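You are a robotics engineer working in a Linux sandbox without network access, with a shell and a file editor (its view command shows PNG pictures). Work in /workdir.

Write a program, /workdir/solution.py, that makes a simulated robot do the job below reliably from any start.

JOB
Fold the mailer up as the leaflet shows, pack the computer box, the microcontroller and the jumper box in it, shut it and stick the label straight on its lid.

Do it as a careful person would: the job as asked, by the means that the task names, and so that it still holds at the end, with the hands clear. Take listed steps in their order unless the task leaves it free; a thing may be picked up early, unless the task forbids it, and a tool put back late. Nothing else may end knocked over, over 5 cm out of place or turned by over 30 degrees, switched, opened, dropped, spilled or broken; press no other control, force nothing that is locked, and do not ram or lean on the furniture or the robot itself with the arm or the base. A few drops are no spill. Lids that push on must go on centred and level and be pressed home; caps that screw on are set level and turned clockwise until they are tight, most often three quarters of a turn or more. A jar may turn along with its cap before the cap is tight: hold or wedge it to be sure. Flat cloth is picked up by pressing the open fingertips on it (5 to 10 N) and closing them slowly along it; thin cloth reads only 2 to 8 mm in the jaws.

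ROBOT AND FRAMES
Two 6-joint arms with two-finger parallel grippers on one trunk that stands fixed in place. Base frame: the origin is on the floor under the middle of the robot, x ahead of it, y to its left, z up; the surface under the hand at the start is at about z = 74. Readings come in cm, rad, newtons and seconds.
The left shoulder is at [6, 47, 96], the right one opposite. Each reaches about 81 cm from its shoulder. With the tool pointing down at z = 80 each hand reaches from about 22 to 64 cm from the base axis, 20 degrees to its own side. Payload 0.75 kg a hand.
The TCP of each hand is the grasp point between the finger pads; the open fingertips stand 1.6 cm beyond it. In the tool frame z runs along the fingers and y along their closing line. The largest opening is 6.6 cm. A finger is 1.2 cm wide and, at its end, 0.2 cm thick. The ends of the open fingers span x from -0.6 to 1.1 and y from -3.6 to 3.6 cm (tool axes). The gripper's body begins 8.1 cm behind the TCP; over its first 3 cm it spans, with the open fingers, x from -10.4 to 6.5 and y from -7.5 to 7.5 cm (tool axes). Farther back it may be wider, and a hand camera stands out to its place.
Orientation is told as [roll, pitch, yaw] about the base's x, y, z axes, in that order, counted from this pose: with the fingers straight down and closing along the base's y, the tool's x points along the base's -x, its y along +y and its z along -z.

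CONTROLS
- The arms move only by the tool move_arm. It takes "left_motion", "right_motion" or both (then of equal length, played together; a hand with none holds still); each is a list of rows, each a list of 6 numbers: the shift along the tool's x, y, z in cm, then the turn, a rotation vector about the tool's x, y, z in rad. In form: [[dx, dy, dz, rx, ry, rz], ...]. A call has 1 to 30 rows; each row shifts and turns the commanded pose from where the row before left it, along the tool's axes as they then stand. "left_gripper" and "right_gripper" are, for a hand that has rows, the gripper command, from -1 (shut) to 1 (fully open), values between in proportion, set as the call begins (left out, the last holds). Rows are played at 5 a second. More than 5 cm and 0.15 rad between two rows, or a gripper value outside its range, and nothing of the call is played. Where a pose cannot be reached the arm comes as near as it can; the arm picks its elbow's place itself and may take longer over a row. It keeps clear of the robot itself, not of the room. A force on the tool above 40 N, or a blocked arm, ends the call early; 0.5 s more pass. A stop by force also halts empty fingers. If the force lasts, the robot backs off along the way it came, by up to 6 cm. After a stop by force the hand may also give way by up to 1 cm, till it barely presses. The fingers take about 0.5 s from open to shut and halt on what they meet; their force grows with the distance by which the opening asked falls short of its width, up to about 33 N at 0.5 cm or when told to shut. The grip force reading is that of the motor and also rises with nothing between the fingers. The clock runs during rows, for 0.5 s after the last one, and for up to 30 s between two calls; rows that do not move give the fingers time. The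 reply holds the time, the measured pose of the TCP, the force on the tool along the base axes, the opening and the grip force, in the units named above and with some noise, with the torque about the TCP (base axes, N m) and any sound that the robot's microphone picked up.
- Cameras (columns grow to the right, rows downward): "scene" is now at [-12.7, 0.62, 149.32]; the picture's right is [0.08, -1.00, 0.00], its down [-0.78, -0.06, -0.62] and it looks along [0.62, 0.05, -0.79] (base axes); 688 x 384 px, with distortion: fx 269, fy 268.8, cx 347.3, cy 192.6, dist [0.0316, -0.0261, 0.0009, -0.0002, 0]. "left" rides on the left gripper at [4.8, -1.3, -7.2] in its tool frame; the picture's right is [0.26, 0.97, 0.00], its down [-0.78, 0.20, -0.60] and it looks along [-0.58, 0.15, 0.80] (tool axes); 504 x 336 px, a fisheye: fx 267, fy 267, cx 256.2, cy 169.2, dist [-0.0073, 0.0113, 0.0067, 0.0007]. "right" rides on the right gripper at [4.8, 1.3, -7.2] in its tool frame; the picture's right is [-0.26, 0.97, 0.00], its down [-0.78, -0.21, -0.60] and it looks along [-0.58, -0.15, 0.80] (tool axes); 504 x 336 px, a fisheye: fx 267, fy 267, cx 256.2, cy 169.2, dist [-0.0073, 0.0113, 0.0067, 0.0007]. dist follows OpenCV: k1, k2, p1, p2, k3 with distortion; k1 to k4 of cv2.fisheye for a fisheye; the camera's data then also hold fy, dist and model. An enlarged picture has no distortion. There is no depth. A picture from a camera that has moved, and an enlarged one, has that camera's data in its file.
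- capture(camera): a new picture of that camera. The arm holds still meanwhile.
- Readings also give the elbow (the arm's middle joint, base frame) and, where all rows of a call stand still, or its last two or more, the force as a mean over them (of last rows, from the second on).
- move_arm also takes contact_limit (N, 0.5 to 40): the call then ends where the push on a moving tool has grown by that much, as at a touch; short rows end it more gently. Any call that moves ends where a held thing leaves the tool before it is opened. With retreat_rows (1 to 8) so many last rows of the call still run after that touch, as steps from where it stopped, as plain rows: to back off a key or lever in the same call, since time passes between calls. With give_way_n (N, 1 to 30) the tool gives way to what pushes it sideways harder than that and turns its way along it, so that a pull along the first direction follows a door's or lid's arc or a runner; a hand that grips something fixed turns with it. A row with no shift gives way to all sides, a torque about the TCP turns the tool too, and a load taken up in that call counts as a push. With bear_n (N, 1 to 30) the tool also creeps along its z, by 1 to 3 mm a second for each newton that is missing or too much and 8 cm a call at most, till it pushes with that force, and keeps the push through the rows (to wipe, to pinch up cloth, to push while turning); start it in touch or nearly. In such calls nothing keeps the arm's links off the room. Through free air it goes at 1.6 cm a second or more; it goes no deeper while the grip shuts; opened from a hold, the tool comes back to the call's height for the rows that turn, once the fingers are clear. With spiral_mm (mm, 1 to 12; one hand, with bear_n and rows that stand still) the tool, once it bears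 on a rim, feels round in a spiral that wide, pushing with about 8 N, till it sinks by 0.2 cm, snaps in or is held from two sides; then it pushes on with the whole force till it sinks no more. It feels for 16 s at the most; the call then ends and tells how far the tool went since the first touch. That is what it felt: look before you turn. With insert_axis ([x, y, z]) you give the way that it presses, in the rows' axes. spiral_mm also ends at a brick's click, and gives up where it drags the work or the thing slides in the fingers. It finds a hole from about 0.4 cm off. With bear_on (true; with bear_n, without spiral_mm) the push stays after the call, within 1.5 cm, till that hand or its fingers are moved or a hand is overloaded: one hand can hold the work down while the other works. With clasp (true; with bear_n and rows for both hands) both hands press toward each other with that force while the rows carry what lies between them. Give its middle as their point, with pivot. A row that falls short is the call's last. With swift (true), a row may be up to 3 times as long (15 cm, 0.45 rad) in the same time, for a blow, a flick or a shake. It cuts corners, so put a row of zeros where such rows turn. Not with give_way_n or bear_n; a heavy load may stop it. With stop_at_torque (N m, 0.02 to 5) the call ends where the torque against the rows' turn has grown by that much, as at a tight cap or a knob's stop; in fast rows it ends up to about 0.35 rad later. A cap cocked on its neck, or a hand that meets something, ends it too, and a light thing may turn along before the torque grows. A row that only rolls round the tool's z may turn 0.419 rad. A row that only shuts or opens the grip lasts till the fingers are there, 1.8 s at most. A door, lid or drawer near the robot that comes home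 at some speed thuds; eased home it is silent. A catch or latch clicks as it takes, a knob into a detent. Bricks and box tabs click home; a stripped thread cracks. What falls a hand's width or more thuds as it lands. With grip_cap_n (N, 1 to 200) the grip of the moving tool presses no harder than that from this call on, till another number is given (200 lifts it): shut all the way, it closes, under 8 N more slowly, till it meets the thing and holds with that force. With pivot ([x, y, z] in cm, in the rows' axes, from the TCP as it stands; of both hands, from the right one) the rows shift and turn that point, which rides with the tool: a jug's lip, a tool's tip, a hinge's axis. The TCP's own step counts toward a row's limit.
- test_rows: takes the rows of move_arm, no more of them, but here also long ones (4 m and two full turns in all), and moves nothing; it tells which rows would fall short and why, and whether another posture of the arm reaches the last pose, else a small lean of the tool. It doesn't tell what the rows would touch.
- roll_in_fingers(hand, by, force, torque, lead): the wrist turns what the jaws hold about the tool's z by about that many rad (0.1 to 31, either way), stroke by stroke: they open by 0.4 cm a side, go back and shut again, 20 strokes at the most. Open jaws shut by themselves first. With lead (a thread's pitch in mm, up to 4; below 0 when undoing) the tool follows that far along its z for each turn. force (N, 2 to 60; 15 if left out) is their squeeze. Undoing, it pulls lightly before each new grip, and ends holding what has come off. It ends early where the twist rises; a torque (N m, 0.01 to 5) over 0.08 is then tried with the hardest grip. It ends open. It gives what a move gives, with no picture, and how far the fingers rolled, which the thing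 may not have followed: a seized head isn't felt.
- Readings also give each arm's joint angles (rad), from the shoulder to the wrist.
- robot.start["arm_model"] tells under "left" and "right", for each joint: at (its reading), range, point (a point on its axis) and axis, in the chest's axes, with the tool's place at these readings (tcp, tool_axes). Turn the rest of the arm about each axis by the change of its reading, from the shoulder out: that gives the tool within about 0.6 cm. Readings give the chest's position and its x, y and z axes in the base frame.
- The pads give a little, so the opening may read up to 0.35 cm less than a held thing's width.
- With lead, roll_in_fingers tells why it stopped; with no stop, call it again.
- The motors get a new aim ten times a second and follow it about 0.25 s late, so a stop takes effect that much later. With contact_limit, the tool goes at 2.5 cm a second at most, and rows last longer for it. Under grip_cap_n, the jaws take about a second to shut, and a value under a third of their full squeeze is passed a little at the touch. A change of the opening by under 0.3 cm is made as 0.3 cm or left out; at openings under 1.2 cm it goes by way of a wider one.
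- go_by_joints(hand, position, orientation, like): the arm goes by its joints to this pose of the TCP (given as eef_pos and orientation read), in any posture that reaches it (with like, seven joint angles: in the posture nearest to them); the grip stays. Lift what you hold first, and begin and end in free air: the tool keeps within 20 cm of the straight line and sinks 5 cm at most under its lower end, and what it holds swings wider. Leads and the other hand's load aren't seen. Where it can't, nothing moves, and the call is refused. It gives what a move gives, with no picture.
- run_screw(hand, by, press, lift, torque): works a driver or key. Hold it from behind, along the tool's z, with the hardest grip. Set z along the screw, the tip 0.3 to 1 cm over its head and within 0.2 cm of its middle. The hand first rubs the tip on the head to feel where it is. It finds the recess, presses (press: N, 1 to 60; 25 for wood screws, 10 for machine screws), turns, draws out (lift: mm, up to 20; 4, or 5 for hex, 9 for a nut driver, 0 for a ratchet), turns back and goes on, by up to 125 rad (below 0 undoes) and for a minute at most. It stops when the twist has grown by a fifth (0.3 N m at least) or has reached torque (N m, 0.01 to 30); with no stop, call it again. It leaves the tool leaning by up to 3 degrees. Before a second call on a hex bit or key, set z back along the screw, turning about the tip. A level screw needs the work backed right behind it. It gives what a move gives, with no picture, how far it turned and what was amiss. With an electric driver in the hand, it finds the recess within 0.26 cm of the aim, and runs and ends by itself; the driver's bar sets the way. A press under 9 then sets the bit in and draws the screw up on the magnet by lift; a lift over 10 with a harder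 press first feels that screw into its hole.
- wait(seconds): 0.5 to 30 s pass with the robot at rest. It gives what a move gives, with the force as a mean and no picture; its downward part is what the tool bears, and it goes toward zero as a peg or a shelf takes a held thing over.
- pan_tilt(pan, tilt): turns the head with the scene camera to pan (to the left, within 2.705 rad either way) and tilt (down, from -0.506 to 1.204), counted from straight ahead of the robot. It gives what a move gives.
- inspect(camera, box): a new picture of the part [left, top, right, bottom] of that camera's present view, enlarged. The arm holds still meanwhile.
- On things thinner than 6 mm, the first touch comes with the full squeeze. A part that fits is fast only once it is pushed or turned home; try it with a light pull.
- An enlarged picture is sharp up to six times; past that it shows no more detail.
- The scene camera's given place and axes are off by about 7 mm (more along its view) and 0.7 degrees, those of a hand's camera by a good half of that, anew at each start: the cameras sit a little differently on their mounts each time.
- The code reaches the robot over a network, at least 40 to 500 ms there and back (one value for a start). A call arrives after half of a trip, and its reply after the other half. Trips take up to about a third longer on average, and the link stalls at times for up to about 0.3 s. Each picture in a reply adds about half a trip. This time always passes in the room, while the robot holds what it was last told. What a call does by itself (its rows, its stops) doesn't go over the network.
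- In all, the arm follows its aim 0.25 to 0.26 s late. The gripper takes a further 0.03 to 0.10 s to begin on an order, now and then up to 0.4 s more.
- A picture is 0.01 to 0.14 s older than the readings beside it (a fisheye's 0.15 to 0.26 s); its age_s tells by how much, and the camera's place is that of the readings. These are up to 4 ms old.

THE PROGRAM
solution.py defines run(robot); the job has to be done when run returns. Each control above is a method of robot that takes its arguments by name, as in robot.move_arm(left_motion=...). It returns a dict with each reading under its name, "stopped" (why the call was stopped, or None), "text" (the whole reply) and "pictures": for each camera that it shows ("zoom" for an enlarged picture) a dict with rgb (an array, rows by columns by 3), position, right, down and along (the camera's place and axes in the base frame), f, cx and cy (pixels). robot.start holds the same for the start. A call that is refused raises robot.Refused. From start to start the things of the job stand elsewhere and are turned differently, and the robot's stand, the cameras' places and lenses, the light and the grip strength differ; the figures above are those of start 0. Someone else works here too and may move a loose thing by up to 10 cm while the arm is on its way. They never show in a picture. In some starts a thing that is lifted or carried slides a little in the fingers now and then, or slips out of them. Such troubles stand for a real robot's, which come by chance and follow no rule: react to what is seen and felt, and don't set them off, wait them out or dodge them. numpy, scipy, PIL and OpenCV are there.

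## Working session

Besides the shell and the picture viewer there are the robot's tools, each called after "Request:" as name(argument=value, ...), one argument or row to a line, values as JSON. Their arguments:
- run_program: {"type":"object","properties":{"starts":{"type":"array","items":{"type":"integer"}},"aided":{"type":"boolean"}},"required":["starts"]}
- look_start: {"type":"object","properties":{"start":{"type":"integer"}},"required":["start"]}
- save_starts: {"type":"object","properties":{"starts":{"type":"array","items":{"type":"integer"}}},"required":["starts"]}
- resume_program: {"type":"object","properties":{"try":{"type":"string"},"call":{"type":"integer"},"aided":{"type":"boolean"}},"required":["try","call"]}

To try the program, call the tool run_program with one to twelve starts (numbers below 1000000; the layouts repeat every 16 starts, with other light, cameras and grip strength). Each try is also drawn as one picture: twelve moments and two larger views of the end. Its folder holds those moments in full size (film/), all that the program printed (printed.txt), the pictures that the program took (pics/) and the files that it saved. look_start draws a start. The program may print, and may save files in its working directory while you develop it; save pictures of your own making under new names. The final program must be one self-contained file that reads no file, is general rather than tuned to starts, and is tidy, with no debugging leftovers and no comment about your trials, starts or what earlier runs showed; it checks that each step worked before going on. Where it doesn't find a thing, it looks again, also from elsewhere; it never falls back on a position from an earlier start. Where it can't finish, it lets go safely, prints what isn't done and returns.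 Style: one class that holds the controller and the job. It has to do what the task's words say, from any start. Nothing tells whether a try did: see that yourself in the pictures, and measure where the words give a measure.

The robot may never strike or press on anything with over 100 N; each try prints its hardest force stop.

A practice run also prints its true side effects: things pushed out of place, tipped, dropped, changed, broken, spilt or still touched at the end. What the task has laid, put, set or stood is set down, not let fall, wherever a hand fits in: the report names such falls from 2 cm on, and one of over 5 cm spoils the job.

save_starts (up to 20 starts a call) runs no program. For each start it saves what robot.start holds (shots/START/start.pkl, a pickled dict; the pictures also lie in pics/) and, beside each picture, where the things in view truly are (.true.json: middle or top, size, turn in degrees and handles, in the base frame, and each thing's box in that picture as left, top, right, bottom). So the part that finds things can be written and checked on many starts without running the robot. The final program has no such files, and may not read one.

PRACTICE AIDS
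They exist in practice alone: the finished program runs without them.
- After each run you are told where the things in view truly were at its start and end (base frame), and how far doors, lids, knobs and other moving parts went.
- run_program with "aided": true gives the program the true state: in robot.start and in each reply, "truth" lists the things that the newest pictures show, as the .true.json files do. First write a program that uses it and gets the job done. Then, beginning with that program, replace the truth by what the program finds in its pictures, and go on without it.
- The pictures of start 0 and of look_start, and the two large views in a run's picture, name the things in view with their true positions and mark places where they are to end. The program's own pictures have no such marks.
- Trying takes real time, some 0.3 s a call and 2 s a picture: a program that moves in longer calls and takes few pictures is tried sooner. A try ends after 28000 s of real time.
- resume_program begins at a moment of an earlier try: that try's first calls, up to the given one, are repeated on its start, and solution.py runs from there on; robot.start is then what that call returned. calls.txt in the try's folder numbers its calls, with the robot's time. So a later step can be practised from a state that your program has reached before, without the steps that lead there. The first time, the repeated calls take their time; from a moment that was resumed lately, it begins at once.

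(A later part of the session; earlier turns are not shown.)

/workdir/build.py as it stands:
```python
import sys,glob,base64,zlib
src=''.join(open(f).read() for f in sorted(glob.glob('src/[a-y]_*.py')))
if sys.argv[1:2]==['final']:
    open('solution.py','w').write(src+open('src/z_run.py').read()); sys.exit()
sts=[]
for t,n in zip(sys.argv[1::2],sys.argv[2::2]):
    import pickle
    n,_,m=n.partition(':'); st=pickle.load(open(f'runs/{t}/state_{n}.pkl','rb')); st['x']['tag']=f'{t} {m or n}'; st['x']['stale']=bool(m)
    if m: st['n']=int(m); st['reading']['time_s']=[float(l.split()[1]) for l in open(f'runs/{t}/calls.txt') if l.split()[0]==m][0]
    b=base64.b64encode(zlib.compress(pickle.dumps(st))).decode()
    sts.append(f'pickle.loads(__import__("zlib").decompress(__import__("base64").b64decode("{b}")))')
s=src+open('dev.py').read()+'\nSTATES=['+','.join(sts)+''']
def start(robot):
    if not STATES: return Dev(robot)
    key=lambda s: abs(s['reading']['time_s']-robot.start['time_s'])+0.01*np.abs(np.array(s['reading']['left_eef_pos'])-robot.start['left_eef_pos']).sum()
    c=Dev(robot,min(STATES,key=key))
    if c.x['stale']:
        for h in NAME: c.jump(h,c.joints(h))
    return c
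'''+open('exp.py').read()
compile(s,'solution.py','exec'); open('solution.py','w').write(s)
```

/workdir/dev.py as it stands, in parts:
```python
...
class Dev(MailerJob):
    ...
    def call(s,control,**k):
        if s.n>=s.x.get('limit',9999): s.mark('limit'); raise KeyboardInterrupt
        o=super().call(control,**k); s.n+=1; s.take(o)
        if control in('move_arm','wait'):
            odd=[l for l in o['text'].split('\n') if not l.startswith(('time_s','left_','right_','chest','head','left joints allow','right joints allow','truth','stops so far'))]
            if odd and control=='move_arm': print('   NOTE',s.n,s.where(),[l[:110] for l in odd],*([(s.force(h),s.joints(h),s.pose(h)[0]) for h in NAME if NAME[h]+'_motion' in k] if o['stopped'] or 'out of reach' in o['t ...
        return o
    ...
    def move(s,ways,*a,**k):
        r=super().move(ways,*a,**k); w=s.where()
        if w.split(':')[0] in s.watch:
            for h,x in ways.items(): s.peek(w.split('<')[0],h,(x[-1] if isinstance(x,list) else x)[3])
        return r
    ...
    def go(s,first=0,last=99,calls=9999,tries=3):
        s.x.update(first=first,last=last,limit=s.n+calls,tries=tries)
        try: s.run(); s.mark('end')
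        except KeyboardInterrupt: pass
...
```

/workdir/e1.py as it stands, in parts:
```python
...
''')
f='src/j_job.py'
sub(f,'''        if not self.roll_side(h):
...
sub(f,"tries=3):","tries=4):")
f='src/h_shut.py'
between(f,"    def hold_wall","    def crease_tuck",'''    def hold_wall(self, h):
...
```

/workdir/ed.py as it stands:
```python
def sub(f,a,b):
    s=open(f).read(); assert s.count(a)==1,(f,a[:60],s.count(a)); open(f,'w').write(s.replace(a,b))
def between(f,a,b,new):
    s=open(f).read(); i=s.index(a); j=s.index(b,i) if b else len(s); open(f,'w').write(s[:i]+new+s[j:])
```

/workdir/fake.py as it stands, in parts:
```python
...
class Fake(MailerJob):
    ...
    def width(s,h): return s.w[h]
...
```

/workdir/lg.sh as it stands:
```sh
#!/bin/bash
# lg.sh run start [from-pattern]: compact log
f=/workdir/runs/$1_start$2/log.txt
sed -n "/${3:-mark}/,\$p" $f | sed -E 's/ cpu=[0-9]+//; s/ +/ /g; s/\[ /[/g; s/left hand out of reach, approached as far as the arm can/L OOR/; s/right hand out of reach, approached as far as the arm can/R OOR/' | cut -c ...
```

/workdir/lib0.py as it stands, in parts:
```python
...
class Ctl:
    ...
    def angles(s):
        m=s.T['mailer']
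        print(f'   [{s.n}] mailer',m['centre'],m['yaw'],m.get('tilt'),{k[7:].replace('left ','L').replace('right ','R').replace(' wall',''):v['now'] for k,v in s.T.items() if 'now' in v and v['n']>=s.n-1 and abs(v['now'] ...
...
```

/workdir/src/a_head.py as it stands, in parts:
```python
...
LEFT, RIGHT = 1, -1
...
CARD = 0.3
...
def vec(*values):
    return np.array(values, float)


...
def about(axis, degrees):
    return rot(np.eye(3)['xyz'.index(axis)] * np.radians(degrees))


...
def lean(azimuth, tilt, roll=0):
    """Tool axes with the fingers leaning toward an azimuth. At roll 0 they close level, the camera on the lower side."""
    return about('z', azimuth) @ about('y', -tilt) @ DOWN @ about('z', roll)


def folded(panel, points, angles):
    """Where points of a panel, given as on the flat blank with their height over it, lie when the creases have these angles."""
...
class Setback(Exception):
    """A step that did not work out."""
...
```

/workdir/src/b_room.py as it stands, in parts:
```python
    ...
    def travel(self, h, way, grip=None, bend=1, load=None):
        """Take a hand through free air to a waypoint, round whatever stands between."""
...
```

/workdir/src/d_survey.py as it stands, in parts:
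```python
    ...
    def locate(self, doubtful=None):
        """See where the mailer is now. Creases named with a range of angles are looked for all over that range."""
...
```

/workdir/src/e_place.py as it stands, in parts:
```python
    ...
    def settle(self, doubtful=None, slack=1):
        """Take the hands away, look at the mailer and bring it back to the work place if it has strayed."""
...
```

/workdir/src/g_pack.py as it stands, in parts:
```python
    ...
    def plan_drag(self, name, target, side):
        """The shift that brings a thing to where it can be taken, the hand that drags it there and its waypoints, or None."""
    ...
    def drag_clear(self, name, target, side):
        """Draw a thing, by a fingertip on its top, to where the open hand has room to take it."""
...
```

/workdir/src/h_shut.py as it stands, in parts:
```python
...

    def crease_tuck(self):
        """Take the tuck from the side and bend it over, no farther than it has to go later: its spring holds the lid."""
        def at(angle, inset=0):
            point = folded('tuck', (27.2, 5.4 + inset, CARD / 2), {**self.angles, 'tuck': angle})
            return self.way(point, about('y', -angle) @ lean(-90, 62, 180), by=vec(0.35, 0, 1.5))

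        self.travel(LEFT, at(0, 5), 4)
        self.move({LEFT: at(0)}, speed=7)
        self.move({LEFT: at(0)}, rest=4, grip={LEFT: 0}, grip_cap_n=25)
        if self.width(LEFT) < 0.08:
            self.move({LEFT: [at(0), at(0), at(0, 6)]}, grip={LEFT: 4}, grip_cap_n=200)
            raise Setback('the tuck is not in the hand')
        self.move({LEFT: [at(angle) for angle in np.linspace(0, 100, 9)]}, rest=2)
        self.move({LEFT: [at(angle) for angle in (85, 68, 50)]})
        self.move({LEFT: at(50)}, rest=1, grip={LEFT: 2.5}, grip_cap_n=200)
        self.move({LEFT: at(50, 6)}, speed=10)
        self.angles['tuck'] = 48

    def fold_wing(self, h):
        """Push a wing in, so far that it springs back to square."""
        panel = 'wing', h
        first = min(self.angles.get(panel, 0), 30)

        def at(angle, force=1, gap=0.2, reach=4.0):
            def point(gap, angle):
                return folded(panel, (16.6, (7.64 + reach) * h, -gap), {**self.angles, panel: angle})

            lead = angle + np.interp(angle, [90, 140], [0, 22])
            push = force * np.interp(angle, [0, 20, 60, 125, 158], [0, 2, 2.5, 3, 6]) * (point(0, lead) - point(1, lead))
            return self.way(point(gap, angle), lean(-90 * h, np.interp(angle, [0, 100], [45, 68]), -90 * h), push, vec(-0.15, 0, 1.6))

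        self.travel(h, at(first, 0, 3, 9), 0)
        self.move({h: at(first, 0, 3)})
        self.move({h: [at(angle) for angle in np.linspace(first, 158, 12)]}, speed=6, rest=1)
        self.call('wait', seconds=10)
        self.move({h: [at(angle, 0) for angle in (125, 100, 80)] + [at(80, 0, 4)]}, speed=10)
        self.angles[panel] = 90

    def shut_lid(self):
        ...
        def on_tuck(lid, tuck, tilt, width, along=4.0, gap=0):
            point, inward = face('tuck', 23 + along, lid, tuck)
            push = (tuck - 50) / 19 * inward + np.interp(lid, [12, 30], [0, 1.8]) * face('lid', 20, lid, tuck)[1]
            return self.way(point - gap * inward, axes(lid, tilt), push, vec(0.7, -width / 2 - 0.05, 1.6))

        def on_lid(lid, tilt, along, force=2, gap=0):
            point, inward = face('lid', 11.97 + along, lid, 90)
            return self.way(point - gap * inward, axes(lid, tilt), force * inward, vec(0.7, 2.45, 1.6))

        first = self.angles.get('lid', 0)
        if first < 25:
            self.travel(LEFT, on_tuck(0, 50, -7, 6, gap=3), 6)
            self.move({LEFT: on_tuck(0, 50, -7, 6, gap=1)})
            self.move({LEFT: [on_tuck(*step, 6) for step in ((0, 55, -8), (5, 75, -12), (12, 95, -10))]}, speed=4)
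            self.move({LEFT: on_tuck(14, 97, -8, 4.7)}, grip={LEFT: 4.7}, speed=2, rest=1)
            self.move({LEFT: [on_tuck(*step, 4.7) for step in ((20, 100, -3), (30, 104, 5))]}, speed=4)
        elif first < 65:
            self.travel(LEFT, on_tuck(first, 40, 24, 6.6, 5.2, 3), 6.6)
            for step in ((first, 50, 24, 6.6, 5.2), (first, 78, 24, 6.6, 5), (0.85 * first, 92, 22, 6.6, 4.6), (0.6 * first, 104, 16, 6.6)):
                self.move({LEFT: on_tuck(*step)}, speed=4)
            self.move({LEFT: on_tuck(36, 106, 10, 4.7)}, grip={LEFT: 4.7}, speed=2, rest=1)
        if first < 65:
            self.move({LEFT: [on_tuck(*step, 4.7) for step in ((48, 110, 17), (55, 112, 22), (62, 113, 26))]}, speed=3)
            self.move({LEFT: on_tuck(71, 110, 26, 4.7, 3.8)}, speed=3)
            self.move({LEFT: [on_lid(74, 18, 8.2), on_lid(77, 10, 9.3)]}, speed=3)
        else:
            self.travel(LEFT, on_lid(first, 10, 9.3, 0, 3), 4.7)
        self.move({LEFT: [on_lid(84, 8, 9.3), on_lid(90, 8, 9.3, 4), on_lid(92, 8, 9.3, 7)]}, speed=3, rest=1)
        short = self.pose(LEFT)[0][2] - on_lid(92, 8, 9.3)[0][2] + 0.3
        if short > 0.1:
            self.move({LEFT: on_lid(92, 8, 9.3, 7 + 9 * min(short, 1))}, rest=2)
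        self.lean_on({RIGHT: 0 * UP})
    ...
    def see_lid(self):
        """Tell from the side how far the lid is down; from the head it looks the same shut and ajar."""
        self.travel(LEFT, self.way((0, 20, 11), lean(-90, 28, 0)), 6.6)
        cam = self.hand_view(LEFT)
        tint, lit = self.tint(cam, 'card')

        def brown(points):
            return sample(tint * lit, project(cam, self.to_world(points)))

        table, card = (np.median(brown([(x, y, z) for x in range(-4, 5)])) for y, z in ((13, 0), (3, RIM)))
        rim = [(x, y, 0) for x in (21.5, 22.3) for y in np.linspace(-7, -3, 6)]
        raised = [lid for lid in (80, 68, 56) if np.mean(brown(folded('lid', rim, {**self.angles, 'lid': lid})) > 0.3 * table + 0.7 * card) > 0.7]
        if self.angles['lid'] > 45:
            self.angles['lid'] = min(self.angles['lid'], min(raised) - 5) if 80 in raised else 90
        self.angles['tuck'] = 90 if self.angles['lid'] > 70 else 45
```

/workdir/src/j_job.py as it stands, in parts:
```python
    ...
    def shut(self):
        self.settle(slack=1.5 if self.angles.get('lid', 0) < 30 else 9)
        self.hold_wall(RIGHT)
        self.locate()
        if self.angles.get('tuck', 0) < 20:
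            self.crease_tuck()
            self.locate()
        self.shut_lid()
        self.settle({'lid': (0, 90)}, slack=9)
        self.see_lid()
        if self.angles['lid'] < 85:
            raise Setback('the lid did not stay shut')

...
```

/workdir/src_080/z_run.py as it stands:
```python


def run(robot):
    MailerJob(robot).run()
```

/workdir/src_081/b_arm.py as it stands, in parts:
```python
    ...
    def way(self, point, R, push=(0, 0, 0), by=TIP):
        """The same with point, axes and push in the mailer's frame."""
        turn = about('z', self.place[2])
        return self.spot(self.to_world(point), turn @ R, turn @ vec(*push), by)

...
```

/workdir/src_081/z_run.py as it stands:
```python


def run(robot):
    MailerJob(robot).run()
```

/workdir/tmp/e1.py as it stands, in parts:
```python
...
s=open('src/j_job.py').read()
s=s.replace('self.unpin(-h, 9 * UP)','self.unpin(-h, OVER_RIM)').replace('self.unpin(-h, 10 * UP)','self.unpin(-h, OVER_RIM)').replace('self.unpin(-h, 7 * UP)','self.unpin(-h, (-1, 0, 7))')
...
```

```bash
cd /workdir && python3 - <<'E'
from ed import *
between('src/h_shut.py','    def crease_tuck(self):','    def fold_wing(self, h):','''    def crease_tuck(self):
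        """Take the tuck from the side and bend it over, no farther than it has to go later: its spring holds the lid.

        A lid that has been down before is first bent back, so that it stands upright again."""
        def at(tuck, lid=0, inset=0):
            point = folded('tuck', (27.2, 5.4 + inset, CARD / 2), {**self.angles, 'lid': lid, 'tuck': tuck})
            return self.way(point, about('y', -tuck - lid) @ lean(-90, np.interp(lid, [0, 55], [62, 88]), 180), by=vec(0.35, 0, 1.5))

        first = tuck, lid = self.angles.get('tuck', 0), self.angles.get('lid', 0)
        self.travel(LEFT, at(*first, 5), 4 + lid / 40)
        self.move({LEFT: at(*first)}, speed=7)
        self.move({LEFT: at(*first)}, rest=4, grip={LEFT: 0}, grip_cap_n=25)
        if self.width(LEFT) < 0.08:
            self.move({LEFT: [at(*first), at(*first), at(*first, 6)]}, grip={LEFT: 4}, grip_cap_n=200)
            raise Setback('the tuck is not in the hand')
        if lid:
            self.move({LEFT: [at(tuck, angle) for angle in np.linspace(lid, -0.8 * lid, 9)]}, speed=8)
            self.call('wait', seconds=15)
            self.move({LEFT: at(tuck, -0.4 * lid)})
        self.move({LEFT: [at(angle) for angle in np.linspace(tuck, 100, 9)]}, rest=2)
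        self.move({LEFT: [at(angle) for angle in (85, 68, 50)]})
        self.move({LEFT: at(50)}, rest=1, grip={LEFT: 2.5}, grip_cap_n=200)
        self.move({LEFT: at(50, 0, 6)}, speed=10)
        self.angles.update({'lid': 0, 'tuck': 48})

''')
between('src/h_shut.py',"        if first < 25:\n","            self.move({LEFT: on_tuck(71, 110",'''        if first < 65:
            self.travel(LEFT, on_tuck(first, 50, -7, 6, gap=3), 6)
            self.move({LEFT: on_tuck(first, 50, -7, 6, gap=1)})
            self.move({LEFT: [on_tuck(max(first, lid), *step, 6) for lid, *step in ((0, 55, -8), (5, 75, -12), (12, 95, -10))]}, speed=4)
            self.move({LEFT: on_tuck(max(first, 14), 97, -8, 4.7)}, grip={LEFT: 4.7}, speed=2, rest=1)
            self.move({LEFT: [on_tuck(*step, 4.7) for step in ((20, 100, -3), (30, 104, 5), (48, 110, 17))]}, speed=4)
            self.move({LEFT: [on_tuck(*step, 4.7) for step in ((55, 112, 22), (62, 113, 26))]}, speed=3)
''')
sub('src/h_shut.py',"self.angles['tuck'] = 90 if self.angles['lid'] > 70 else 45","self.angles['tuck'] = 90 if self.angles['lid'] >= 65 else 38")
sub('src/j_job.py',"""        if self.angles.get('tuck', 0) < 20:
            self.crease_tuck()
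            self.locate()
""","""        lid = self.angles.get('lid', 0)
        if self.angles.get('tuck', 0) < 20 or 15 < lid < 65:
            self.crease_tuck()
            self.locate({'lid': (0, 30)} if lid else None)
""")
E
sed -n '/def shut_lid/,/def see_lid/p' src/h_shut.py | sed -n 18,36p
cat > exp.py <<'E'
@guarded
def run(c):
    c.watch=('shut_lid','crease_tuck'); c.angles.update(lid=90,tuck=90); c.settle({'lid':(0,90)},slack=9); c.see_lid(); c.go(17,18,calls=75,tries=1)
E
python3 build.py 081_start38 550:582
```

```text
            return self.way(point - gap * inward, axes(lid, tilt), force * inward, vec(0.7, 2.45, 1.6))

        first = self.angles.get('lid', 0)
        if first < 65:
            self.travel(LEFT, on_tuck(first, 50, -7, 6, gap=3), 6)
            self.move({LEFT: on_tuck(first, 50, -7, 6, gap=1)})
            self.move({LEFT: [on_tuck(max(first, lid), *step, 6) for lid, *step in ((0, 55, -8), (5, 75, -12), (12, 95, -10))]}, speed=4)
            self.move({LEFT: on_tuck(max(first, 14), 97, -8, 4.7)}, grip={LEFT: 4.7}, speed=2, rest=1)
            self.move({LEFT: [on_tuck(*step, 4.7) for step in ((20, 100, -3), (30, 104, 5), (48, 110, 17))]}, speed=4)
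            self.move({LEFT: [on_tuck(*step, 4.7) for step in ((55, 112, 22), (62, 113, 26))]}, speed=3)
            self.move({LEFT: on_tuck(71, 110, 26, 4.7, 3.8)}, speed=3)
            self.move({LEFT: [on_lid(74, 18, 8.2), on_lid(77, 10, 9.3)]}, speed=3)
        else:
            self.travel(LEFT, on_lid(first, 10, 9.3, 0, 3), 4.7)
        self.move({LEFT: [on_lid(84, 8, 9.3), on_lid(90, 8, 9.3, 4), on_lid(92, 8, 9.3, 7)]}, speed=3, rest=1)
        short = self.pose(LEFT)[0][2] - on_lid(92, 8, 9.3)[0][2] + 0.3
        if short > 0.1:
            self.move({LEFT: on_lid(92, 8, 9.3, 7 + 9 * min(short, 1))}, rest=2)
        self.lean_on({RIGHT: 0 * UP})
```

Request:
resume_program(
  try="081_start38",
  call=582,
  aided=true,
)

```text
start 38: the program ran to its end; ended at 1243 s after 62 calls; force stops 0; side effects: none; picture: runs/087_start38/film.png
truly, at the start (base frame, cm): mailer middle [35.8, 6.2, 74.1], turned -102.0 degrees; computer box middle [48.6, 22.6, 74.8], turned -92.0 degrees; mailer inside top [36.2, 6.1, 74.3], turned -102.0 degrees; microcontroller middle [36.8, -19.7, 74.8], turned 127.0 degrees; jumper box middle [58.8, 24.8, 74.8], turned -96.0 degrees; label middle [48.1, -22.2, 81.6], turned -84.0 degrees; mailer left outer wall middle [38.4, 17.9, 74.1], turned to -0.0 degrees (shut 90.0, open 0.0); mailer left wall top middle [39.1, 21.3, 74.1], turned to 0.0 degrees (shut 90.0, open 0.0); mailer left inner wall middle [39.8, 24.7, 74.1], turned to 0.0 degrees (shut 90.0, open 0.0); mailer left front ear middle [29.7, 18.8, 74.1], turned to -0.0 degrees (shut 90.0, open 0.0); mailer left back ear middle [46.6, 15.1, 74.1], turned to 0.0 degrees (shut 90.0, open 0.0); mailer front wall middle [27.2, 8.1, 74.1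], turned to 0.0 degrees (shut 90.0, open 0.0); mailer right front ear middle [25.0, -2.7, 74.1], turned to -0.0 degrees (shut 90.0, open 0.0); white frame sheet middle [38.5, 37.0, 75.4], turned -92.0 degrees; mailer right outer wall middle [33.2, -5.5, 74.1], turned to -0.0 degrees (shut 90.0, open 0.0); mailer right wall top middle [32.5, -8.9, 74.1], turned to 0.0 degrees (shut 90.0, open 0.0)
truly, at the end (base frame, cm): mailer middle [34.3, 5.0, 74.1], turned -100.0 degrees; label middle [48.1, -22.2, 81.6], turned -84.0 degrees; mailer left wall top middle [35.8, 13.4, 80.5], turned to 82.8 degrees (shut 90.0, open 0.0); mailer left outer wall middle [35.9, 13.7, 77.3], turned to 89.6 degrees (shut 90.0, open 0.0); mailer left inner wall middle [35.8, 13.0, 77.4], turned to 96.5 degrees (shut 90.0, open 0.0); mailer left lid wing middle [35.8, 12.5, 77.9], turned to 91.9 degrees (shut 90.0, open 0.0); mailer left front ear middle [32.7, 13.9, 77.2], turned to 89.5 degrees (shut 90.0, open 0.0); white frame sheet middle [38.5, 37.0, 75.4], turned -92.0 degrees; sheet rest middle [44.0, 37.0, 74.6], turned -90.0 degrees; brown spacer sheet middle [49.5, 37.0, 75.4], turned -91.0 degrees; mailer lid middle [34.4, 5.0, 80.2], turned to 91.2 degrees (shut 90.0, open 0.0); red thumb nut middle [42.5, -42.8, 79.3], turned -90.0 degrees; mailer back wall middle [39.8, 4.0, 77.3], turned to 91.2 degrees (shut 90.0, open 0.0); mailer tuck flap middle [29.0, 5.9, 77.2], turned to 88.3 degrees (shut 90.0, open 0.0); mailer front wall middle [28.7, 6.0, 77.3], turned to 89.2 degrees (shut 90.0, open 0.0); brass thumb nut middle [33.5, 49.2, 75.4], turned 90.0 degrees
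truly, parts that move: mailer left outer wall turns from 90 (shut) to 0 (open) degrees: -0 at the start, -0 to 89.6 on the way, 89.6 at the end; mailer left wall top turns from 90 (shut) to 0 (open) degrees: 0 at the start, 0 to 82.8 on the way, 82.8 at the end; mailer left inner wall turns from 90 (shut) to 0 (open) degrees: 0 at the start, 0 to 96.6 on the way, 96.5 at the end; mailer left front ear turns from 90 (shut) to 0 (open) degrees: -0 at the start, -0 to 89.5 on the way, 89.5 at the end; mailer left back ear turns from 90 (shut) to 0 (open) degrees: 0 at the start, 0 to 0 on the way, 0 at the end; mailer front wall turns from 90 (shut) to 0 (open) degrees: 0 at the start, 0 to 90.8 on the way, 89.2 at the end; mailer right front ear turns from 90 (shut) to 0 (open) degrees: -0 at the start, -0 to 89.8 on the way, 89.5 at the end; mailer right outer wall turns from 90 (shut) to 0 (open) degrees: -0 at the start, -0 to 90.2 on the way, 89.6 at the end
```

```bash
cd /workdir; ./lg.sh 087 38 . 150 | head -60
```

```text
 [585] locate [35.3 4.8 -10. ] err [1. 0. 0.] share 0.59 topL:90/83
 [587] see_lid 59.18936588780866 true 54.7 35.5
== mark 587 shut () t=1136.3
 [589] locate [35.3 4.8 -10. ] err [1. 0. -0.] share 0.59 topL:90/83
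 [593] hold_wall tip [-0.7 -8.39 6.65] [0.6 -0.4 13.9]
 [594] locate [35.3 4.9 -9.9] err [1. 0.1 0.1] share 0.59 
 w[597] crease_tuck:1442 l tip -7.8 5.5 11.9 d -0.2 0.1 -0.2 F -2 2 3 w5.47 | 55 36 92 97 | M 0.0 -0.0 -0.4
 w[599] crease_tuck:1443 l tip -7.7 5.4 11.8 d -0.2 0.0 -0.2 F -1 2 3 w0.19 | 56 40 92 97 | M 0.0 -0.0 -0.4
 w[601] crease_tuck:1448 l tip 14.9 5.2 17.9 d -0.2 -0.2 0.2 F -9 1 2 w0.19 | -48 42 92 97 | M 0.0 0.3 0.6
 w[604] crease_tuck:1450 l tip 9.6 5.2 20.5 d -0.1 -0.2 -0.0 F 6 -3 -2 w0.19 | -24 40 92 97 | M 0.1 0.2 -0.4
 w[606] crease_tuck:1451 l tip 1.7 5.4 16.8 d -0.4 0.0 -0.1 F -3 4 5 w0.19 | 0 100 92 97 | M 0.1 0.2 -0.4
 w[608] crease_tuck:1452 l tip 3.1 5.4 20.0 d -0.1 0.0 -0.3 F 0 -1 -6 w0.19 | -1 51 92 97 | M 0.1 0.1 -0.4
 w[610] crease_tuck:1453 l tip 3.2 5.5 20.3 d 0.1 0.1 -0.0 F 1 -1 -4 w2.47 | -1 51 92 97 | M 0.1 0.1 -0.4
 w[612] crease_tuck:1454 l tip 3.2 11.6 20.2 d 0.1 0.2 -0.1 F 4 -3 -4 w2.47 | -1 51 92 97 | M 0.1 0.1 -0.4
 [594-612] crease_tuck M [34.4, 5.0] -10.0 {'lid': -1, 'tuck flap': 51}
 [614] locate [35.5 4.9 -10.7] err [1.1 -0.1 -0.7] share 0.89 lid:3/-1
 w[617] shut_lid:1499 l tip 3.5 0.2 20.8 d 0.2 0.2 -0.1 F 8 -6 -0 w5.97 | -1 51 92 97 | M -0.1 -0.1 0.4
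 w[619] shut_lid:1500 l tip 0.1 0.1 16.7 d 0.0 0.1 0.2 F 6 -4 2 w6.0 | 12 89 92 97 | M -0.1 -0.1 0.4
 w[621] shut_lid:1501 l tip -0.2 0.1 16.2 d 0.0 0.1 0.1 F 5 -3 3 w4.71 | 14 93 92 97 | M -0.1 -0.1 0.4
 w[623] shut_lid:1502 l tip -4.0 -0.0 10.4 d -0.1 0.0 -0.1 F 1 -3 1 w4.75 | 49 110 92 97 | M -0.1 -0.1 0.4
 w[625] shut_lid:1503 l tip -4.5 -0.1 7.9 d -0.2 -0.0 -0.1 F -2 -2 4 w4.75 | 63 113 92 97 | M -0.1 -0.1 0.4
 w[627] shut_lid:1504 l tip -4.7 0.1 6.6 d -0.0 0.1 -0.0 F -2 1 4 w4.75 | 70 112 92 97 | M -0.1 -0.1 0.4
 w[629] shut_lid:1505 l tip -2.6 0.2 9.0 d 0.5 0.1 -0.0 F -2 5 1 w4.71 | 72 103 92 97 | M -0.1 -0.1 0.4
 w[631] shut_lid:1508 l tip -3.3 0.4 6.0 d 0.2 0.4 -0.6 F 0 1 8 w4.71 | 91 88 92 97 | M -0.1 -0.1 0.4
 w[634] shut_lid:1513 r tip -0.8 -13.0 8.8 d 0.0 0.1 0.1 F 2 3 -4 w0.0 | 91 88 92 97 | M -0.1 -0.1 0.4
 w[637] shut_lid:1515 l tip -3.0 0.0 11.9 d 0.2 -0.0 0.0 F 0 -0 -3 w4.67 | 91 88 92 97 | M -0.2 0.0 0.4
 [614-637] shut_lid M [34.3, 5.0] -10.0 {'front': 89, 'back': 91, 'lid': 91, 'tuck flap': 88}
 [641] locate [35.3 4.9 -10.3] err [1. -0.1 -0.3] share 0.88 topL:90/83
 [643] see_lid 90 true 91.2 88.3
 [644] label scene None err None
 BAD thing [48.1, -22.2, 81.6] -84.0 0
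Not done: the label does not show straight on the lid.
== mark 644 end t=1243.0
```

```bash
cd /workdir && cp -r src src_087 && printf '@guarded\ndef run(c):\n    c.go(calls=800,tries=3)\n' > exp.py && python3 build.py && export OMP_NUM_THREADS=1 && (timeout 280 python3 t24.py 10 13 4 > tmp/d1.txt 2>&1 & timeout 280 python3 t24.py 12 3 8 > tmp/d2.txt 2>&1; wait); cut -c1-170 tmp/d1.txt | tail -25; cut -c1-170 tmp/d2.txt | tail -25
```

```text
The job is done.
The job is done.
The job is done.
10: calls 364 rows 2897 124s
   fold_ear:1202<turn_ears_in:1674 h-1 [('label', -0.2)]
   raise_side:1217<stand_side:1686 h-1 [('label', 0.5)]
   reach: hold_wall option 1
13: calls 366 rows 2840 125s
   travel:530<carry:1363 h-1 [('label', 0.1)]
   carry:1365<move_aside:1646 h-1 [('label', -0.4), ('feeder', 0.9)]
   carry:1366<move_aside:1646 h-1 [('label', -0.3), ('feeder', 0.6)]
   carry:1367<move_aside:1646 h-1 [('label', -0.3), ('feeder', 0.6)]
   carry:1368<move_aside:1646 h-1 [('label', -0.4)]
   SETBACK pack ('microcontroller',) the microcontroller is out of reach
   reach: hold_wall option 0
4: calls 368 rows 2874 58s
   fold_ear:1202<turn_ears_in:1674 h-1 [('label', -0.3)]
   raise_side:1217<stand_side:1686 h-1 [('label', 0.5)]
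   reach: hold_wall option 1
The job is done.
The job is done.
The job is done.
12: calls 351 rows 2739 110s
   raise_side:1217<stand_side:1686 h-1 [('label', 0.5)]
   carry:1357<pack:1723 h-1 [('label', 0.6)]
   carry:1359<pack:1723 h-1 [('label', 0.6)]
   SETBACK pack ('jumper box',) the jumper box is out of reach
   reach: hold_wall option 0
3: calls 342 rows 2675 116s
   reach: hold_wall option 0
8: calls 361 rows 2861 64s
   prise:1100<lift_ear:1109 h1 [('deck', -1.2)]
   prise:1101<lift_ear:1109 h1 [('deck', -0.8)]
   fold_ear:1202<turn_ears_in:1674 h-1 [('label', -0.3), ('feeder', 0.5)]
   raise_side:1217<stand_side:1686 h-1 [('label', 0.5)]
   reach: hold_wall option 1
```

```bash
cd /workdir && cat src/d_survey.py src/i_label.py
```

```text
    # ---- getting to know the scene ----

    def blank_view(self, place):
        corners = [(x, y, 0) for x in (-14, 31) for y in (-25, 25)]
        return self.scene_view(self.to_world(corners, place))

    def find_blank(self):
        """The flat blank's place and an enlarged picture of it."""
        for pan, tilt in ((0, 0.9), (0.25, 0.8), (-0.25, 1.0)):
            self.aim_head(pan, tilt)
            rough = self.search_blank(shifted(self.scene, self.scene_error))
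            if rough is not None:
                view = self.blank_view(rough)
                place = self.fit_blank(view, rough)
                if place is not None:
                    return place, view
        raise Setback('the flat mailer was not found')

    def calibrate(self):
        """Look at the flat blank from several postures and work out where hands and cameras truly are."""
        views = [((0, 13, 14), 0, 0, 0), ((0, 18, 12), -95, 45, -90), ((2, 18, 12), -95, 45, 0), ((4, 14, 14), -90, 15, 90),
                 ((2, 15, 13), -60, 25, 0), ((2, 15, 14), -15, 30, 0)]
        for _ in range(3):
            for h in NAME:
                self.jump(h)
            self.scene_error = np.zeros(6)
            self.place, scene = self.find_blank()
            middle, shots = vec(max(self.place[0], 32), np.clip(self.place[1], -8, 8), TABLE), []
            for point, azimuth, tilt, roll in views:
                axes = {h: lean(azimuth * h, tilt, roll * h) for h in NAME}
                targets = {h: self.posture(h, middle + vec(1, h, 1) * point - axes[h] @ TIP, axes[h]) for h in NAME}
                targets = {h: [q] for h, q in targets.items() if q is not None}
                self.swing(targets, rest=1)
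                for h in targets:
                    picture = self.call('capture', camera=NAME[h])['pictures'][NAME[h]]
                    shots.append((h, self.joints(h) - self.offset[h], self.camera(picture)))
            if self.solve_calibration(scene, shots) > 0.7:
                return
        raise Setback('the hands could not be calibrated on the blank')

    def find_strip(self):
        """How far the free part of the table reaches: right to the mat and left to the card frames."""
        cam, (x, y) = self.wide_view(), GRID.transpose(2, 0, 1)
        known = np.zeros(x.shape, np.uint8)
        for outline in [self.to_world(np.c_[OUTLINE, 0 * OUTLINE[:, 0]])] + [corners(*thing)[:4] for thing in self.things.items()]:
            cv2.fillPoly(known, [np.int32(2 * (outline[:, :2] - GRID[0, 0]))[:, ::-1]], 1)
        beside = (self.top_view(cam, self.tint(cam, 'card')[1], 0) > 0.9) & (cv2.dilate(known, np.ones((7, 7))) == 0)
        beside &= (x > 28) & (x < 53)
        green = self.top_view(cam, self.tint(cam, 'mat')[0], 0.6) > TINTS['mat'][1]
        brown = self.top_view(cam, self.tint(cam, 'card')[0], 1.5) > 0.3 * self.card_levels[0] + 0.7 * self.card_levels[1]
        right = y[0, ((green & beside).sum(0) > 6) & (y[0] < self.place[1] - 15)]
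        left = y[0, ((brown & beside).sum(0) > 4) & (y[0] > self.place[1] + 15)]
        self.strip = right.max(initial=-69) + 0.5, left.min(initial=69) - 0.5

    def fit_thing(self, cam, name, pose, reaches=(1.2, 0.6, 0.3, 0.2)):
        """A thing's exact pose near a rough one, or None."""
        values, share = self.fit_shape(cam, name, lambda v: [corners(name, vec(v[0], v[1], pose[2], v[2]))],
                                       pose[[0, 1, 3]], vec(2, 2, 20), reaches, 0.25)
        return vec(values[0], values[1], pose[2], values[2]) if share > 0.55 else None

    def search_thing(self, cam, name, height):
        """A thing's rough pose on the free part of the table, or None."""
        tint, lit = (self.top_view(cam, image, height + SIZES[name][2] * 0.7) for image in self.tint(cam, name))
        x, y = GRID.transpose(2, 0, 1)
        allowed = (x > 19) & (x < 74) & (y > self.strip[0] - 6) & (y < self.strip[1] + 12)
        if name == 'label':
            allowed &= (x < 60) & (y < self.place[1] - 10)
            vote = np.interp(tint, np.percentile(tint[allowed], [10, 99.5]), [-1, 1])
        else:
            vote = np.clip((tint - TINTS[name][1]) / 0.04, -1, 1) * lit
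            vote[self.top_view(cam, self.tint(cam, 'mat')[0], 0.6) > 0.09 + 0.05 * (name == 'jumper box')] = -1
        yaws = range(-130, -49, 5) if name == 'label' else range(-90, 90, 9)
        score, place = self.search(np.where(allowed, vote, -1), corners(name, np.zeros(4))[:4, :2], yaws, 2)
        return vec(place[0], place[1], TABLE + height, place[2]) if score > (0.47 if name == 'label' else 0.3) else None

    def views(self):
        """Pictures of the table: from the head with the hands out of its way, then from each hand."""
        for out in (37, 45):
            for h in NAME:
                self.park(h, out)
            yield self.wide_view()
        for h in NAME:
            self.travel(h, (vec(38, self.place[1] + 19 * h, TABLE + 27), lean(0, 25, 180)), 6.6)
            yield self.hand_view(h)
            self.park(h)

    def find(self, name):
        """Find one of the goods, or the label and with it its feeder."""
        for cam in self.views():
            pose = self.search_thing(cam, name, SIZES['feeder'][2] if name == 'label' else 0)
            if pose is not None:
                pose = self.fit_thing(cam if cam['fisheye'] else self.scene_view(corners(name, pose), 4), name, pose)
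            if pose is not None:
                self.things[name] = pose
                if name == 'label':
                    self.things['feeder'] = vec(pose[0] - 6 * sind(pose[3]), pose[1] + 6 * cosd(pose[3]), TABLE, pose[3] + 90)
                return pose
        raise Setback(f'the {name} was not found')

    def overlap(self, cam, vote, place, angles, slack=0):
        """How well the mailer's shape covers what looks like card when shifted by up to `slack` cells, and that shift."""
        mask = np.zeros(vote.shape, np.float32)
        for slab in slabs(angles):
            hull = cv2.convexHull(np.int32(4 * project(cam, self.to_world(slab, place)) - 6))
            cv2.fillConvexPoly(mask, hull, 1, shift=4)
        shape = 1.5 * mask - 0.5 * cv2.dilate(mask, np.ones((7, 7)))
        score = cv2.matchTemplate(cv2.copyMakeBorder(vote, *[slack] * 4, cv2.BORDER_CONSTANT), shape, cv2.TM_CCORR)
        return score.max(), 4 * (vec(*np.unravel_index(score.argmax(), score.shape)[::-1]) - slack)

    def fit_mailer(self, cam, doubtful):
        """The part-folded mailer's place and crease angles in a picture, and the share of its outline that agrees."""
        (brown, lit), (grey, card) = self.tint(cam, 'card'), self.card_levels
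        vote = np.float32(np.clip(4 * (brown - grey) / (card - grey) - 2, -1, 1) * lit)
        vote, place, angles = cv2.resize(vote, None, fx=0.25, fy=0.25, interpolation=cv2.INTER_AREA), self.place, dict(self.angles)
        for turns in (range(-24, 25, 4), range(-3, 4, 2)):
            tries = [(*self.overlap(cam, vote, place + (0, 0, turn), angles, 24), turn) for turn in turns]
            _, shift, turn = max(tries, key=lambda found: found[0])
            origin, *ends = project(cam, self.to_world((0, 0, 3), place) + np.eye(3)[[2, 0, 1]] * [1, 1, 0])
            place = place + (*np.linalg.solve((ends - origin).T, shift), turn)
            for panel, (low, high) in doubtful.items():
                angles[panel] = max(np.linspace(low, high, 1 + int((high - low) / 5)), key=lambda angle: self.overlap(
                    cam, vote, place, {**angles, panel: angle})[0] - 0.05 * abs(angle - self.angles.get(panel, 0)))
        upright = [panel for panel in (('wall', BACK), ('wall', FRONT)) if angles.get(panel, 0) > 50]
        fluted = [panel for panel in FLUTED if ('wall', FRONT) in upright and panel in {('wall', FRONT), *doubtful}]
        tall = upright[:1]
        if self.is_locked(LEFT) and self.is_locked(RIGHT):
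            tall = ['lid'] if angles.get('lid', 0) < 30 else []
        loose = [panel for panel in dict.fromkeys([*doubtful, *tall]) if panel not in fluted]

        def shape(v):
            return [self.to_world(slab, v[:3]) for slab in slabs({**angles, **dict(zip(loose, v[3:]))})]

        if ('wall', FRONT) in upright:
            angles['wall', FRONT] = max(angles['wall', FRONT], 75)
        values, share = self.fit_shape(cam, 'card', shape, [*place, *(angles.get(panel, 0) for panel in loose)],
                                       vec(2, 2, 8, *[3] * len(loose)), (1.2, 0.6, 0.3), 0.6)
        angles.update({panel: value for panel, value in zip(loose, values[3:]) if abs(value - angles.get(panel, 0)) < 20})
        for panel in fluted:
            tries = range(50, 101) if panel[0] == 'wall' else range(-40, 115, 2)
            score, angle = max((self.fluting(cam, values[:3], {**angles, panel: a}, panel), a) for a in tries)
            angles[panel] = angle if score > 0.05 else self.angles.get(panel, 0)
        return values[:3], angles, share

    def fluting(self, cam, place, angles, panel):
        """How plainly the dashes of cut corrugated card show where a panel's upper edge would lie."""
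        edge = np.array(FLUTED[panel])
        line = np.concatenate([np.linspace(a, b, int(10 * np.linalg.norm(b - a))) for a, b in zip(edge, edge[1:])])
        points = self.to_world(folded(panel, np.c_[line, np.full(len(line), CARD / 2)], angles), place)
        light = np.array([sample(cam['maps']['light'], project(cam, points + (shift, 0, 0))) for shift in (-0.08, 0, 0.08)])
        return np.minimum(np.abs(light[:, 4:] - light[:, :-4]) / (light[:, 4:] + light[:, :-4] + 60), 0.12).mean(1).max()

    def is_locked(self, h):
        return self.angles.get(('top', h), 0) > 75

    def locate(self, doubtful=None):
        """See where the mailer is now. Creases named with a range of angles are looked for all over that range."""
        for margin, enough in ((3, 0.55), (11, 1), (4, 0.5), (16, 1), (4, 0.42)):
            view = self.scene_view(self.to_world(np.concatenate(slabs(self.angles))), margin)
            place, angles, share = self.fit_mailer(view, doubtful or {})
            moved = np.linalg.norm(place[:2] - self.place[:2])
            if share > 0.4 or margin > 10:
                self.place = place
            if share > enough and moved < 4:
                self.angles = angles
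                return
        raise Setback('the mailer was lost from sight')

    # ---- labelling ----

    def label_hold(self, middle, yaw, bend, shift=(0, 0, 0)):
        """A waypoint that has the near right corner of a level label in the jaws, bent up by an angle."""
        (x, y, slant), turn = self.label_grip, about('z', yaw)
        R = turn @ about('x', -bend) @ about('z', -slant) @ lean(90, 90, 90)
        return self.spot(middle + turn @ (vec(x, y, 0) + shift), R, by=vec(0.35, 0, 1.5))

    def peel_label(self):
        """Pinch the label by its free corner and peel it off the feeder from that end."""
        pose, self.label_grip = self.things.pop('label'), vec(*LABEL_GRIP)

        def at(bend, *shift):
            return self.label_hold(pose[:3], pose[3] + 90, bend, shift or (0, 0, 0))

        self.travel(RIGHT, at(45, -1.5, -3, 3.5), 2.6, bend=-1)
        pose = self.fit_thing(self.hand_view(RIGHT), 'label', pose)
        if pose is None:
            raise Setback('the label is no longer where it was')
        self.move({RIGHT: [at(45, -0.7, -1.2, 1.2), at(45)]}, speed=4, rest=1)
        self.move({RIGHT: at(45)}, rest=4, grip={RIGHT: 0}, grip_cap_n=200)
        self.move({RIGHT: [at(40, 0, 0.1, 1), at(34, 0, 0.5, 2.5), at(30, 0, 1.1, 5)]}, speed=2.5, carrying=True)
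        self.move({RIGHT: at(30, -2, 1.5, 9)}, speed=6, carrying=True)

    def see_held_label(self):
        """Measure how the label sits in the jaws. Returns whether it is there."""
        p, R = self.pose(RIGHT)
        pinch, jaws = p + R @ vec(0.35, 0, 1.5), R @ lean(90, 90, 90).T

        def shape(v):
            flat = corners('label', vec(-v[0], -v[1], 0, 90))[:4]
            return [pinch + flat @ (jaws @ about('z', v[2]) @ about('x', -v[3])).T]

        start = np.r_[self.label_grip, 6]
        cam = self.scene_view(shape(start)[0], 3)
        fits = [self.fit_shape(cam, 'label', shape, start + (0, 0, turn, 0), vec(0.5, 0.5, 10, 3), (1, 0.5, 0.25, 0.2), 0.2)
                for turn in (-12, -4, 4)]
        values, share = max(fits, key=lambda fit: fit[1])
        if share > 0.5:
            self.label_grip = values[:3]
        return share > 0.5

    def lay_label(self):
        """Lay the label on the lid from its free end, press it down and draw the fingers out."""
        def at(*shift):
            return self.label_hold(self.to_world((*LABEL_PLACE, RIM - 0.15)), self.place[2], 30, shift)

        def dabs(*places):
            return [self.way((LABEL_PLACE[0], LABEL_PLACE[1] + y, RIM + z), lean(-90, 25, -90), -force * UP)
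                    for y in places for z, force in ((0.8, 0), (0, 5), (0, 5), (0.8, 0))]

        self.travel(RIGHT, at(0, 1.1, 9), bend=-1, load=np.zeros((1, 3)))
        self.move({RIGHT: at(0, 1.1, 6)}, speed=5, rest=2, carrying=True)
        if not self.see_held_label():
            self.move({RIGHT: at(0, -4, 9)}, grip={RIGHT: 2.6})
            raise Setback('the label is not in the hand')
        self.move({RIGHT: at(0, 1.2, 5.6)}, speed=3, rest=2, carrying=True)
        self.move({RIGHT: [at(0, 1.2, 4), at(0, 0.6, 2.4), at(0, 0.15, 0.9)]}, speed=2, rest=1, carrying=True)
        self.travel(LEFT, (dabs(3.7)[0][0] + 3 * UP, dabs(3.7)[0][1]), 0)
        self.move({LEFT: dabs(3.7, 2.2, 0.7)[:-1]}, speed=3)
        self.move({RIGHT: at(0, 0.15, 0.9)}, grip={RIGHT: 0.8}, rest=2)
        self.move({RIGHT: [at(-0.3, -1.2, 1.2), at(-1, -3, 1.9)]}, speed=2)
        self.move({RIGHT: at(-1, -8, 8)})
        self.move({LEFT: dabs(0.7, -0.8, -2.3, -3.7)[3:]}, speed=3)
        self.move({LEFT: self.goal_way(LEFT, 5 * UP)})

    def label_is_on(self):
        """Whether the label shows flat and straight on the lid."""
        pose = vec(*self.to_world((*LABEL_PLACE, RIM - 0.15)), self.place[2] + 90)
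        found = self.fit_thing(self.scene_view(corners('label', pose), 4), 'label', pose)
        return found is not None and abs(found[3] - pose[3]) < 8
```

```bash
cd /workdir && cat t24.py
```

```text
# dry run of the whole job with ideal arms and perfect sight
from fake import *
from t8 import setup
from multiprocessing import Pool
class Dry(Fake):
    robot=types.SimpleNamespace(Refused=ZeroDivisionError)
    def calibrate(s): pass
    def find(s,name): s.things[name]=s.true[name]; return s.true[name]
    def find_strip(s): pass
    def locate(s,d=None):
        for p in d or {}: s.angles.setdefault(p,0)
    def settle(s,d=None,slack=1):
        s.place=s.place+s.rng.uniform(-1,1,3)*vec(.6,.6,2)*(s.n>0)
        super().settle(d,slack)
    def hand_view(s,h): return None
    def fit_thing(s,cam,name,pose): return pose
    def is_packed(s,n): return n in s.inside
    def see_held_label(s): return True
    def label_is_on(s): return True
    def see_lid(s): s.travel(LEFT, s.way((0, 20, 11), lean(-90, 28, 0)), 6.6)
    def fit_shape(s,cam,kind,shape,start,*a): return start,0.5
    def choose(s,h,options,*a,**k):
        i=super().choose(h,options,*a,**k)
        if 'hold_wall' in s.where()+'<'+sys._getframe(2).f_code.co_name: s.notes.append(f'reach: hold_wall option {i}')
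        return i
    def carry(s,name,target,side=0,height=8):
        s.held=SIZES[name][1]-0.1; super().carry(name,target,side,height); s.held=0.3; s.true[name]=target
        if height==8: s.inside.add(name)
    def persist(s,step,*a):
        try: step(*a)
        except Setback as e: s.notes.append(f'SETBACK {step.__name__} {a} {e}')
def one(i):
    c=Dry(); c.rng=np.random.default_rng(i); c.packed=set(); c.offset={h:c.rng.normal(0,1,6)*[.01,.01,.01,.04,.03,.05] for h in NAME}; T=setup(c,i%16); c.true=dict(c.things); c.angles={}; c.inside=set(); c.table={}; c.lim=1.0
    m=T['mailer']; c.place=vec(*m['centre'][:2],(m['yaw']+270)%360-180); L=c.things['label']; c.strip=(L[1]-8,L[1]+51)
    t=time.time(); c.run(); return f'{i}: calls {c.n} rows {c.rows} {time.time()-t:.0f}s\n   '+'\n   '.join(dict.fromkeys(n for n in c.notes if 'SETBACK' in n or 'reach' in n or 'jump' in n or re.search(r"'(feeder|label)', (-|0\.[0-7])",n) and 'label:' not in n and 'peel' not in n or min([float(v) for v in re.findall(r", (-?\d+\.\d)\)",n)])<-0.75))
if __name__=='__main__':
    with Pool(2) as p: print(*p.map(one,map(int,sys.argv[1:])),sep='\n')
```

```bash
cd /workdir && python3 - <<'E'
from ed import *
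sub('t24.py',"    def persist(s,step,*a):","""    def drag_clear(s,name,target,side):
        plan=s.plan_drag(name,target,side); src=s.things[name]; s.notes.append(f'reach: drag {name} from {src.round(1)} mailer {s.place.round(1)} label {s.things["label"].round(1)} plan {plan and (plan[0],(plan[1][3][0]-plan[1][2][0]).round(1))}')
        super().drag_clear(name,target,side); s.true[name]=src+np.r_[plan[1][3][0]-plan[1][2][0],0]
    def move_aside(s,name):
        a=s.true[name]; super().move_aside(name); s.notes.append(f'reach: park {name} {a[[0,1,3]].round(1)} -> {s.true[name][[0,1,3]].round(1)}')
    def persist(s,step,*a):""")
E
export OMP_NUM_THREADS=1; timeout 400 python3 t24.py 12 13 | cut -c1-220
```

```text
The job is done.
The job is done.
12: calls 358 rows 2841 55s
   reach: park jumper box [  57.4    8.3 -175. ] -> [  57.4    8.3 -175. ]
   reach: park microcontroller [ 32.5 -36.2  -4. ] -> [ 32.5 -36.2  -4. ]
   reach: park computer box [  44.    10.6 -100. ] -> [57.5 15.6 -6. ]
   raise_side:1217<stand_side:1686 h-1 [('label', 0.5)]
   carry:1357<pack:1723 h-1 [('label', 0.6)]
   carry:1359<pack:1723 h-1 [('label', 0.6)]
   reach: drag jumper box from [  57.4    8.3   74.  -175. ] mailer [34.8  0.1 -7.3] label [ 43.5 -33.3  81.5 -87. ] plan (1, array([2. , 3.5, 0. ]))
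   reach: hold_wall option 0
13: calls 366 rows 2891 65s
   reach: park jumper box [ 60.6  31.6 -67. ] -> [ 60.6  31.6 -67. ]
   travel:530<carry:1363 h-1 [('label', 0.1)]
   carry:1365<move_aside:1646 h-1 [('label', -0.4), ('feeder', 0.9)]
   carry:1366<move_aside:1646 h-1 [('label', -0.3), ('feeder', 0.6)]
   carry:1367<move_aside:1646 h-1 [('label', -0.3), ('feeder', 0.6)]
   carry:1368<move_aside:1646 h-1 [('label', -0.4)]
   reach: park microcontroller [ 38.6 -13.5  17. ] -> [ 42.1 -16.5  84. ]
   reach: park computer box [ 51.8  25.7 -92. ] -> [ 51.8  25.7 -92. ]
   reach: drag microcontroller from [ 42.1 -16.5  74.   84. ] mailer [33.7  6.2 -6.1] label [ 48.6 -16.9  81.5 -90. ] plan (-1, array([-2. ,  3.5,  0. ]))
   reach: hold_wall option 0
```

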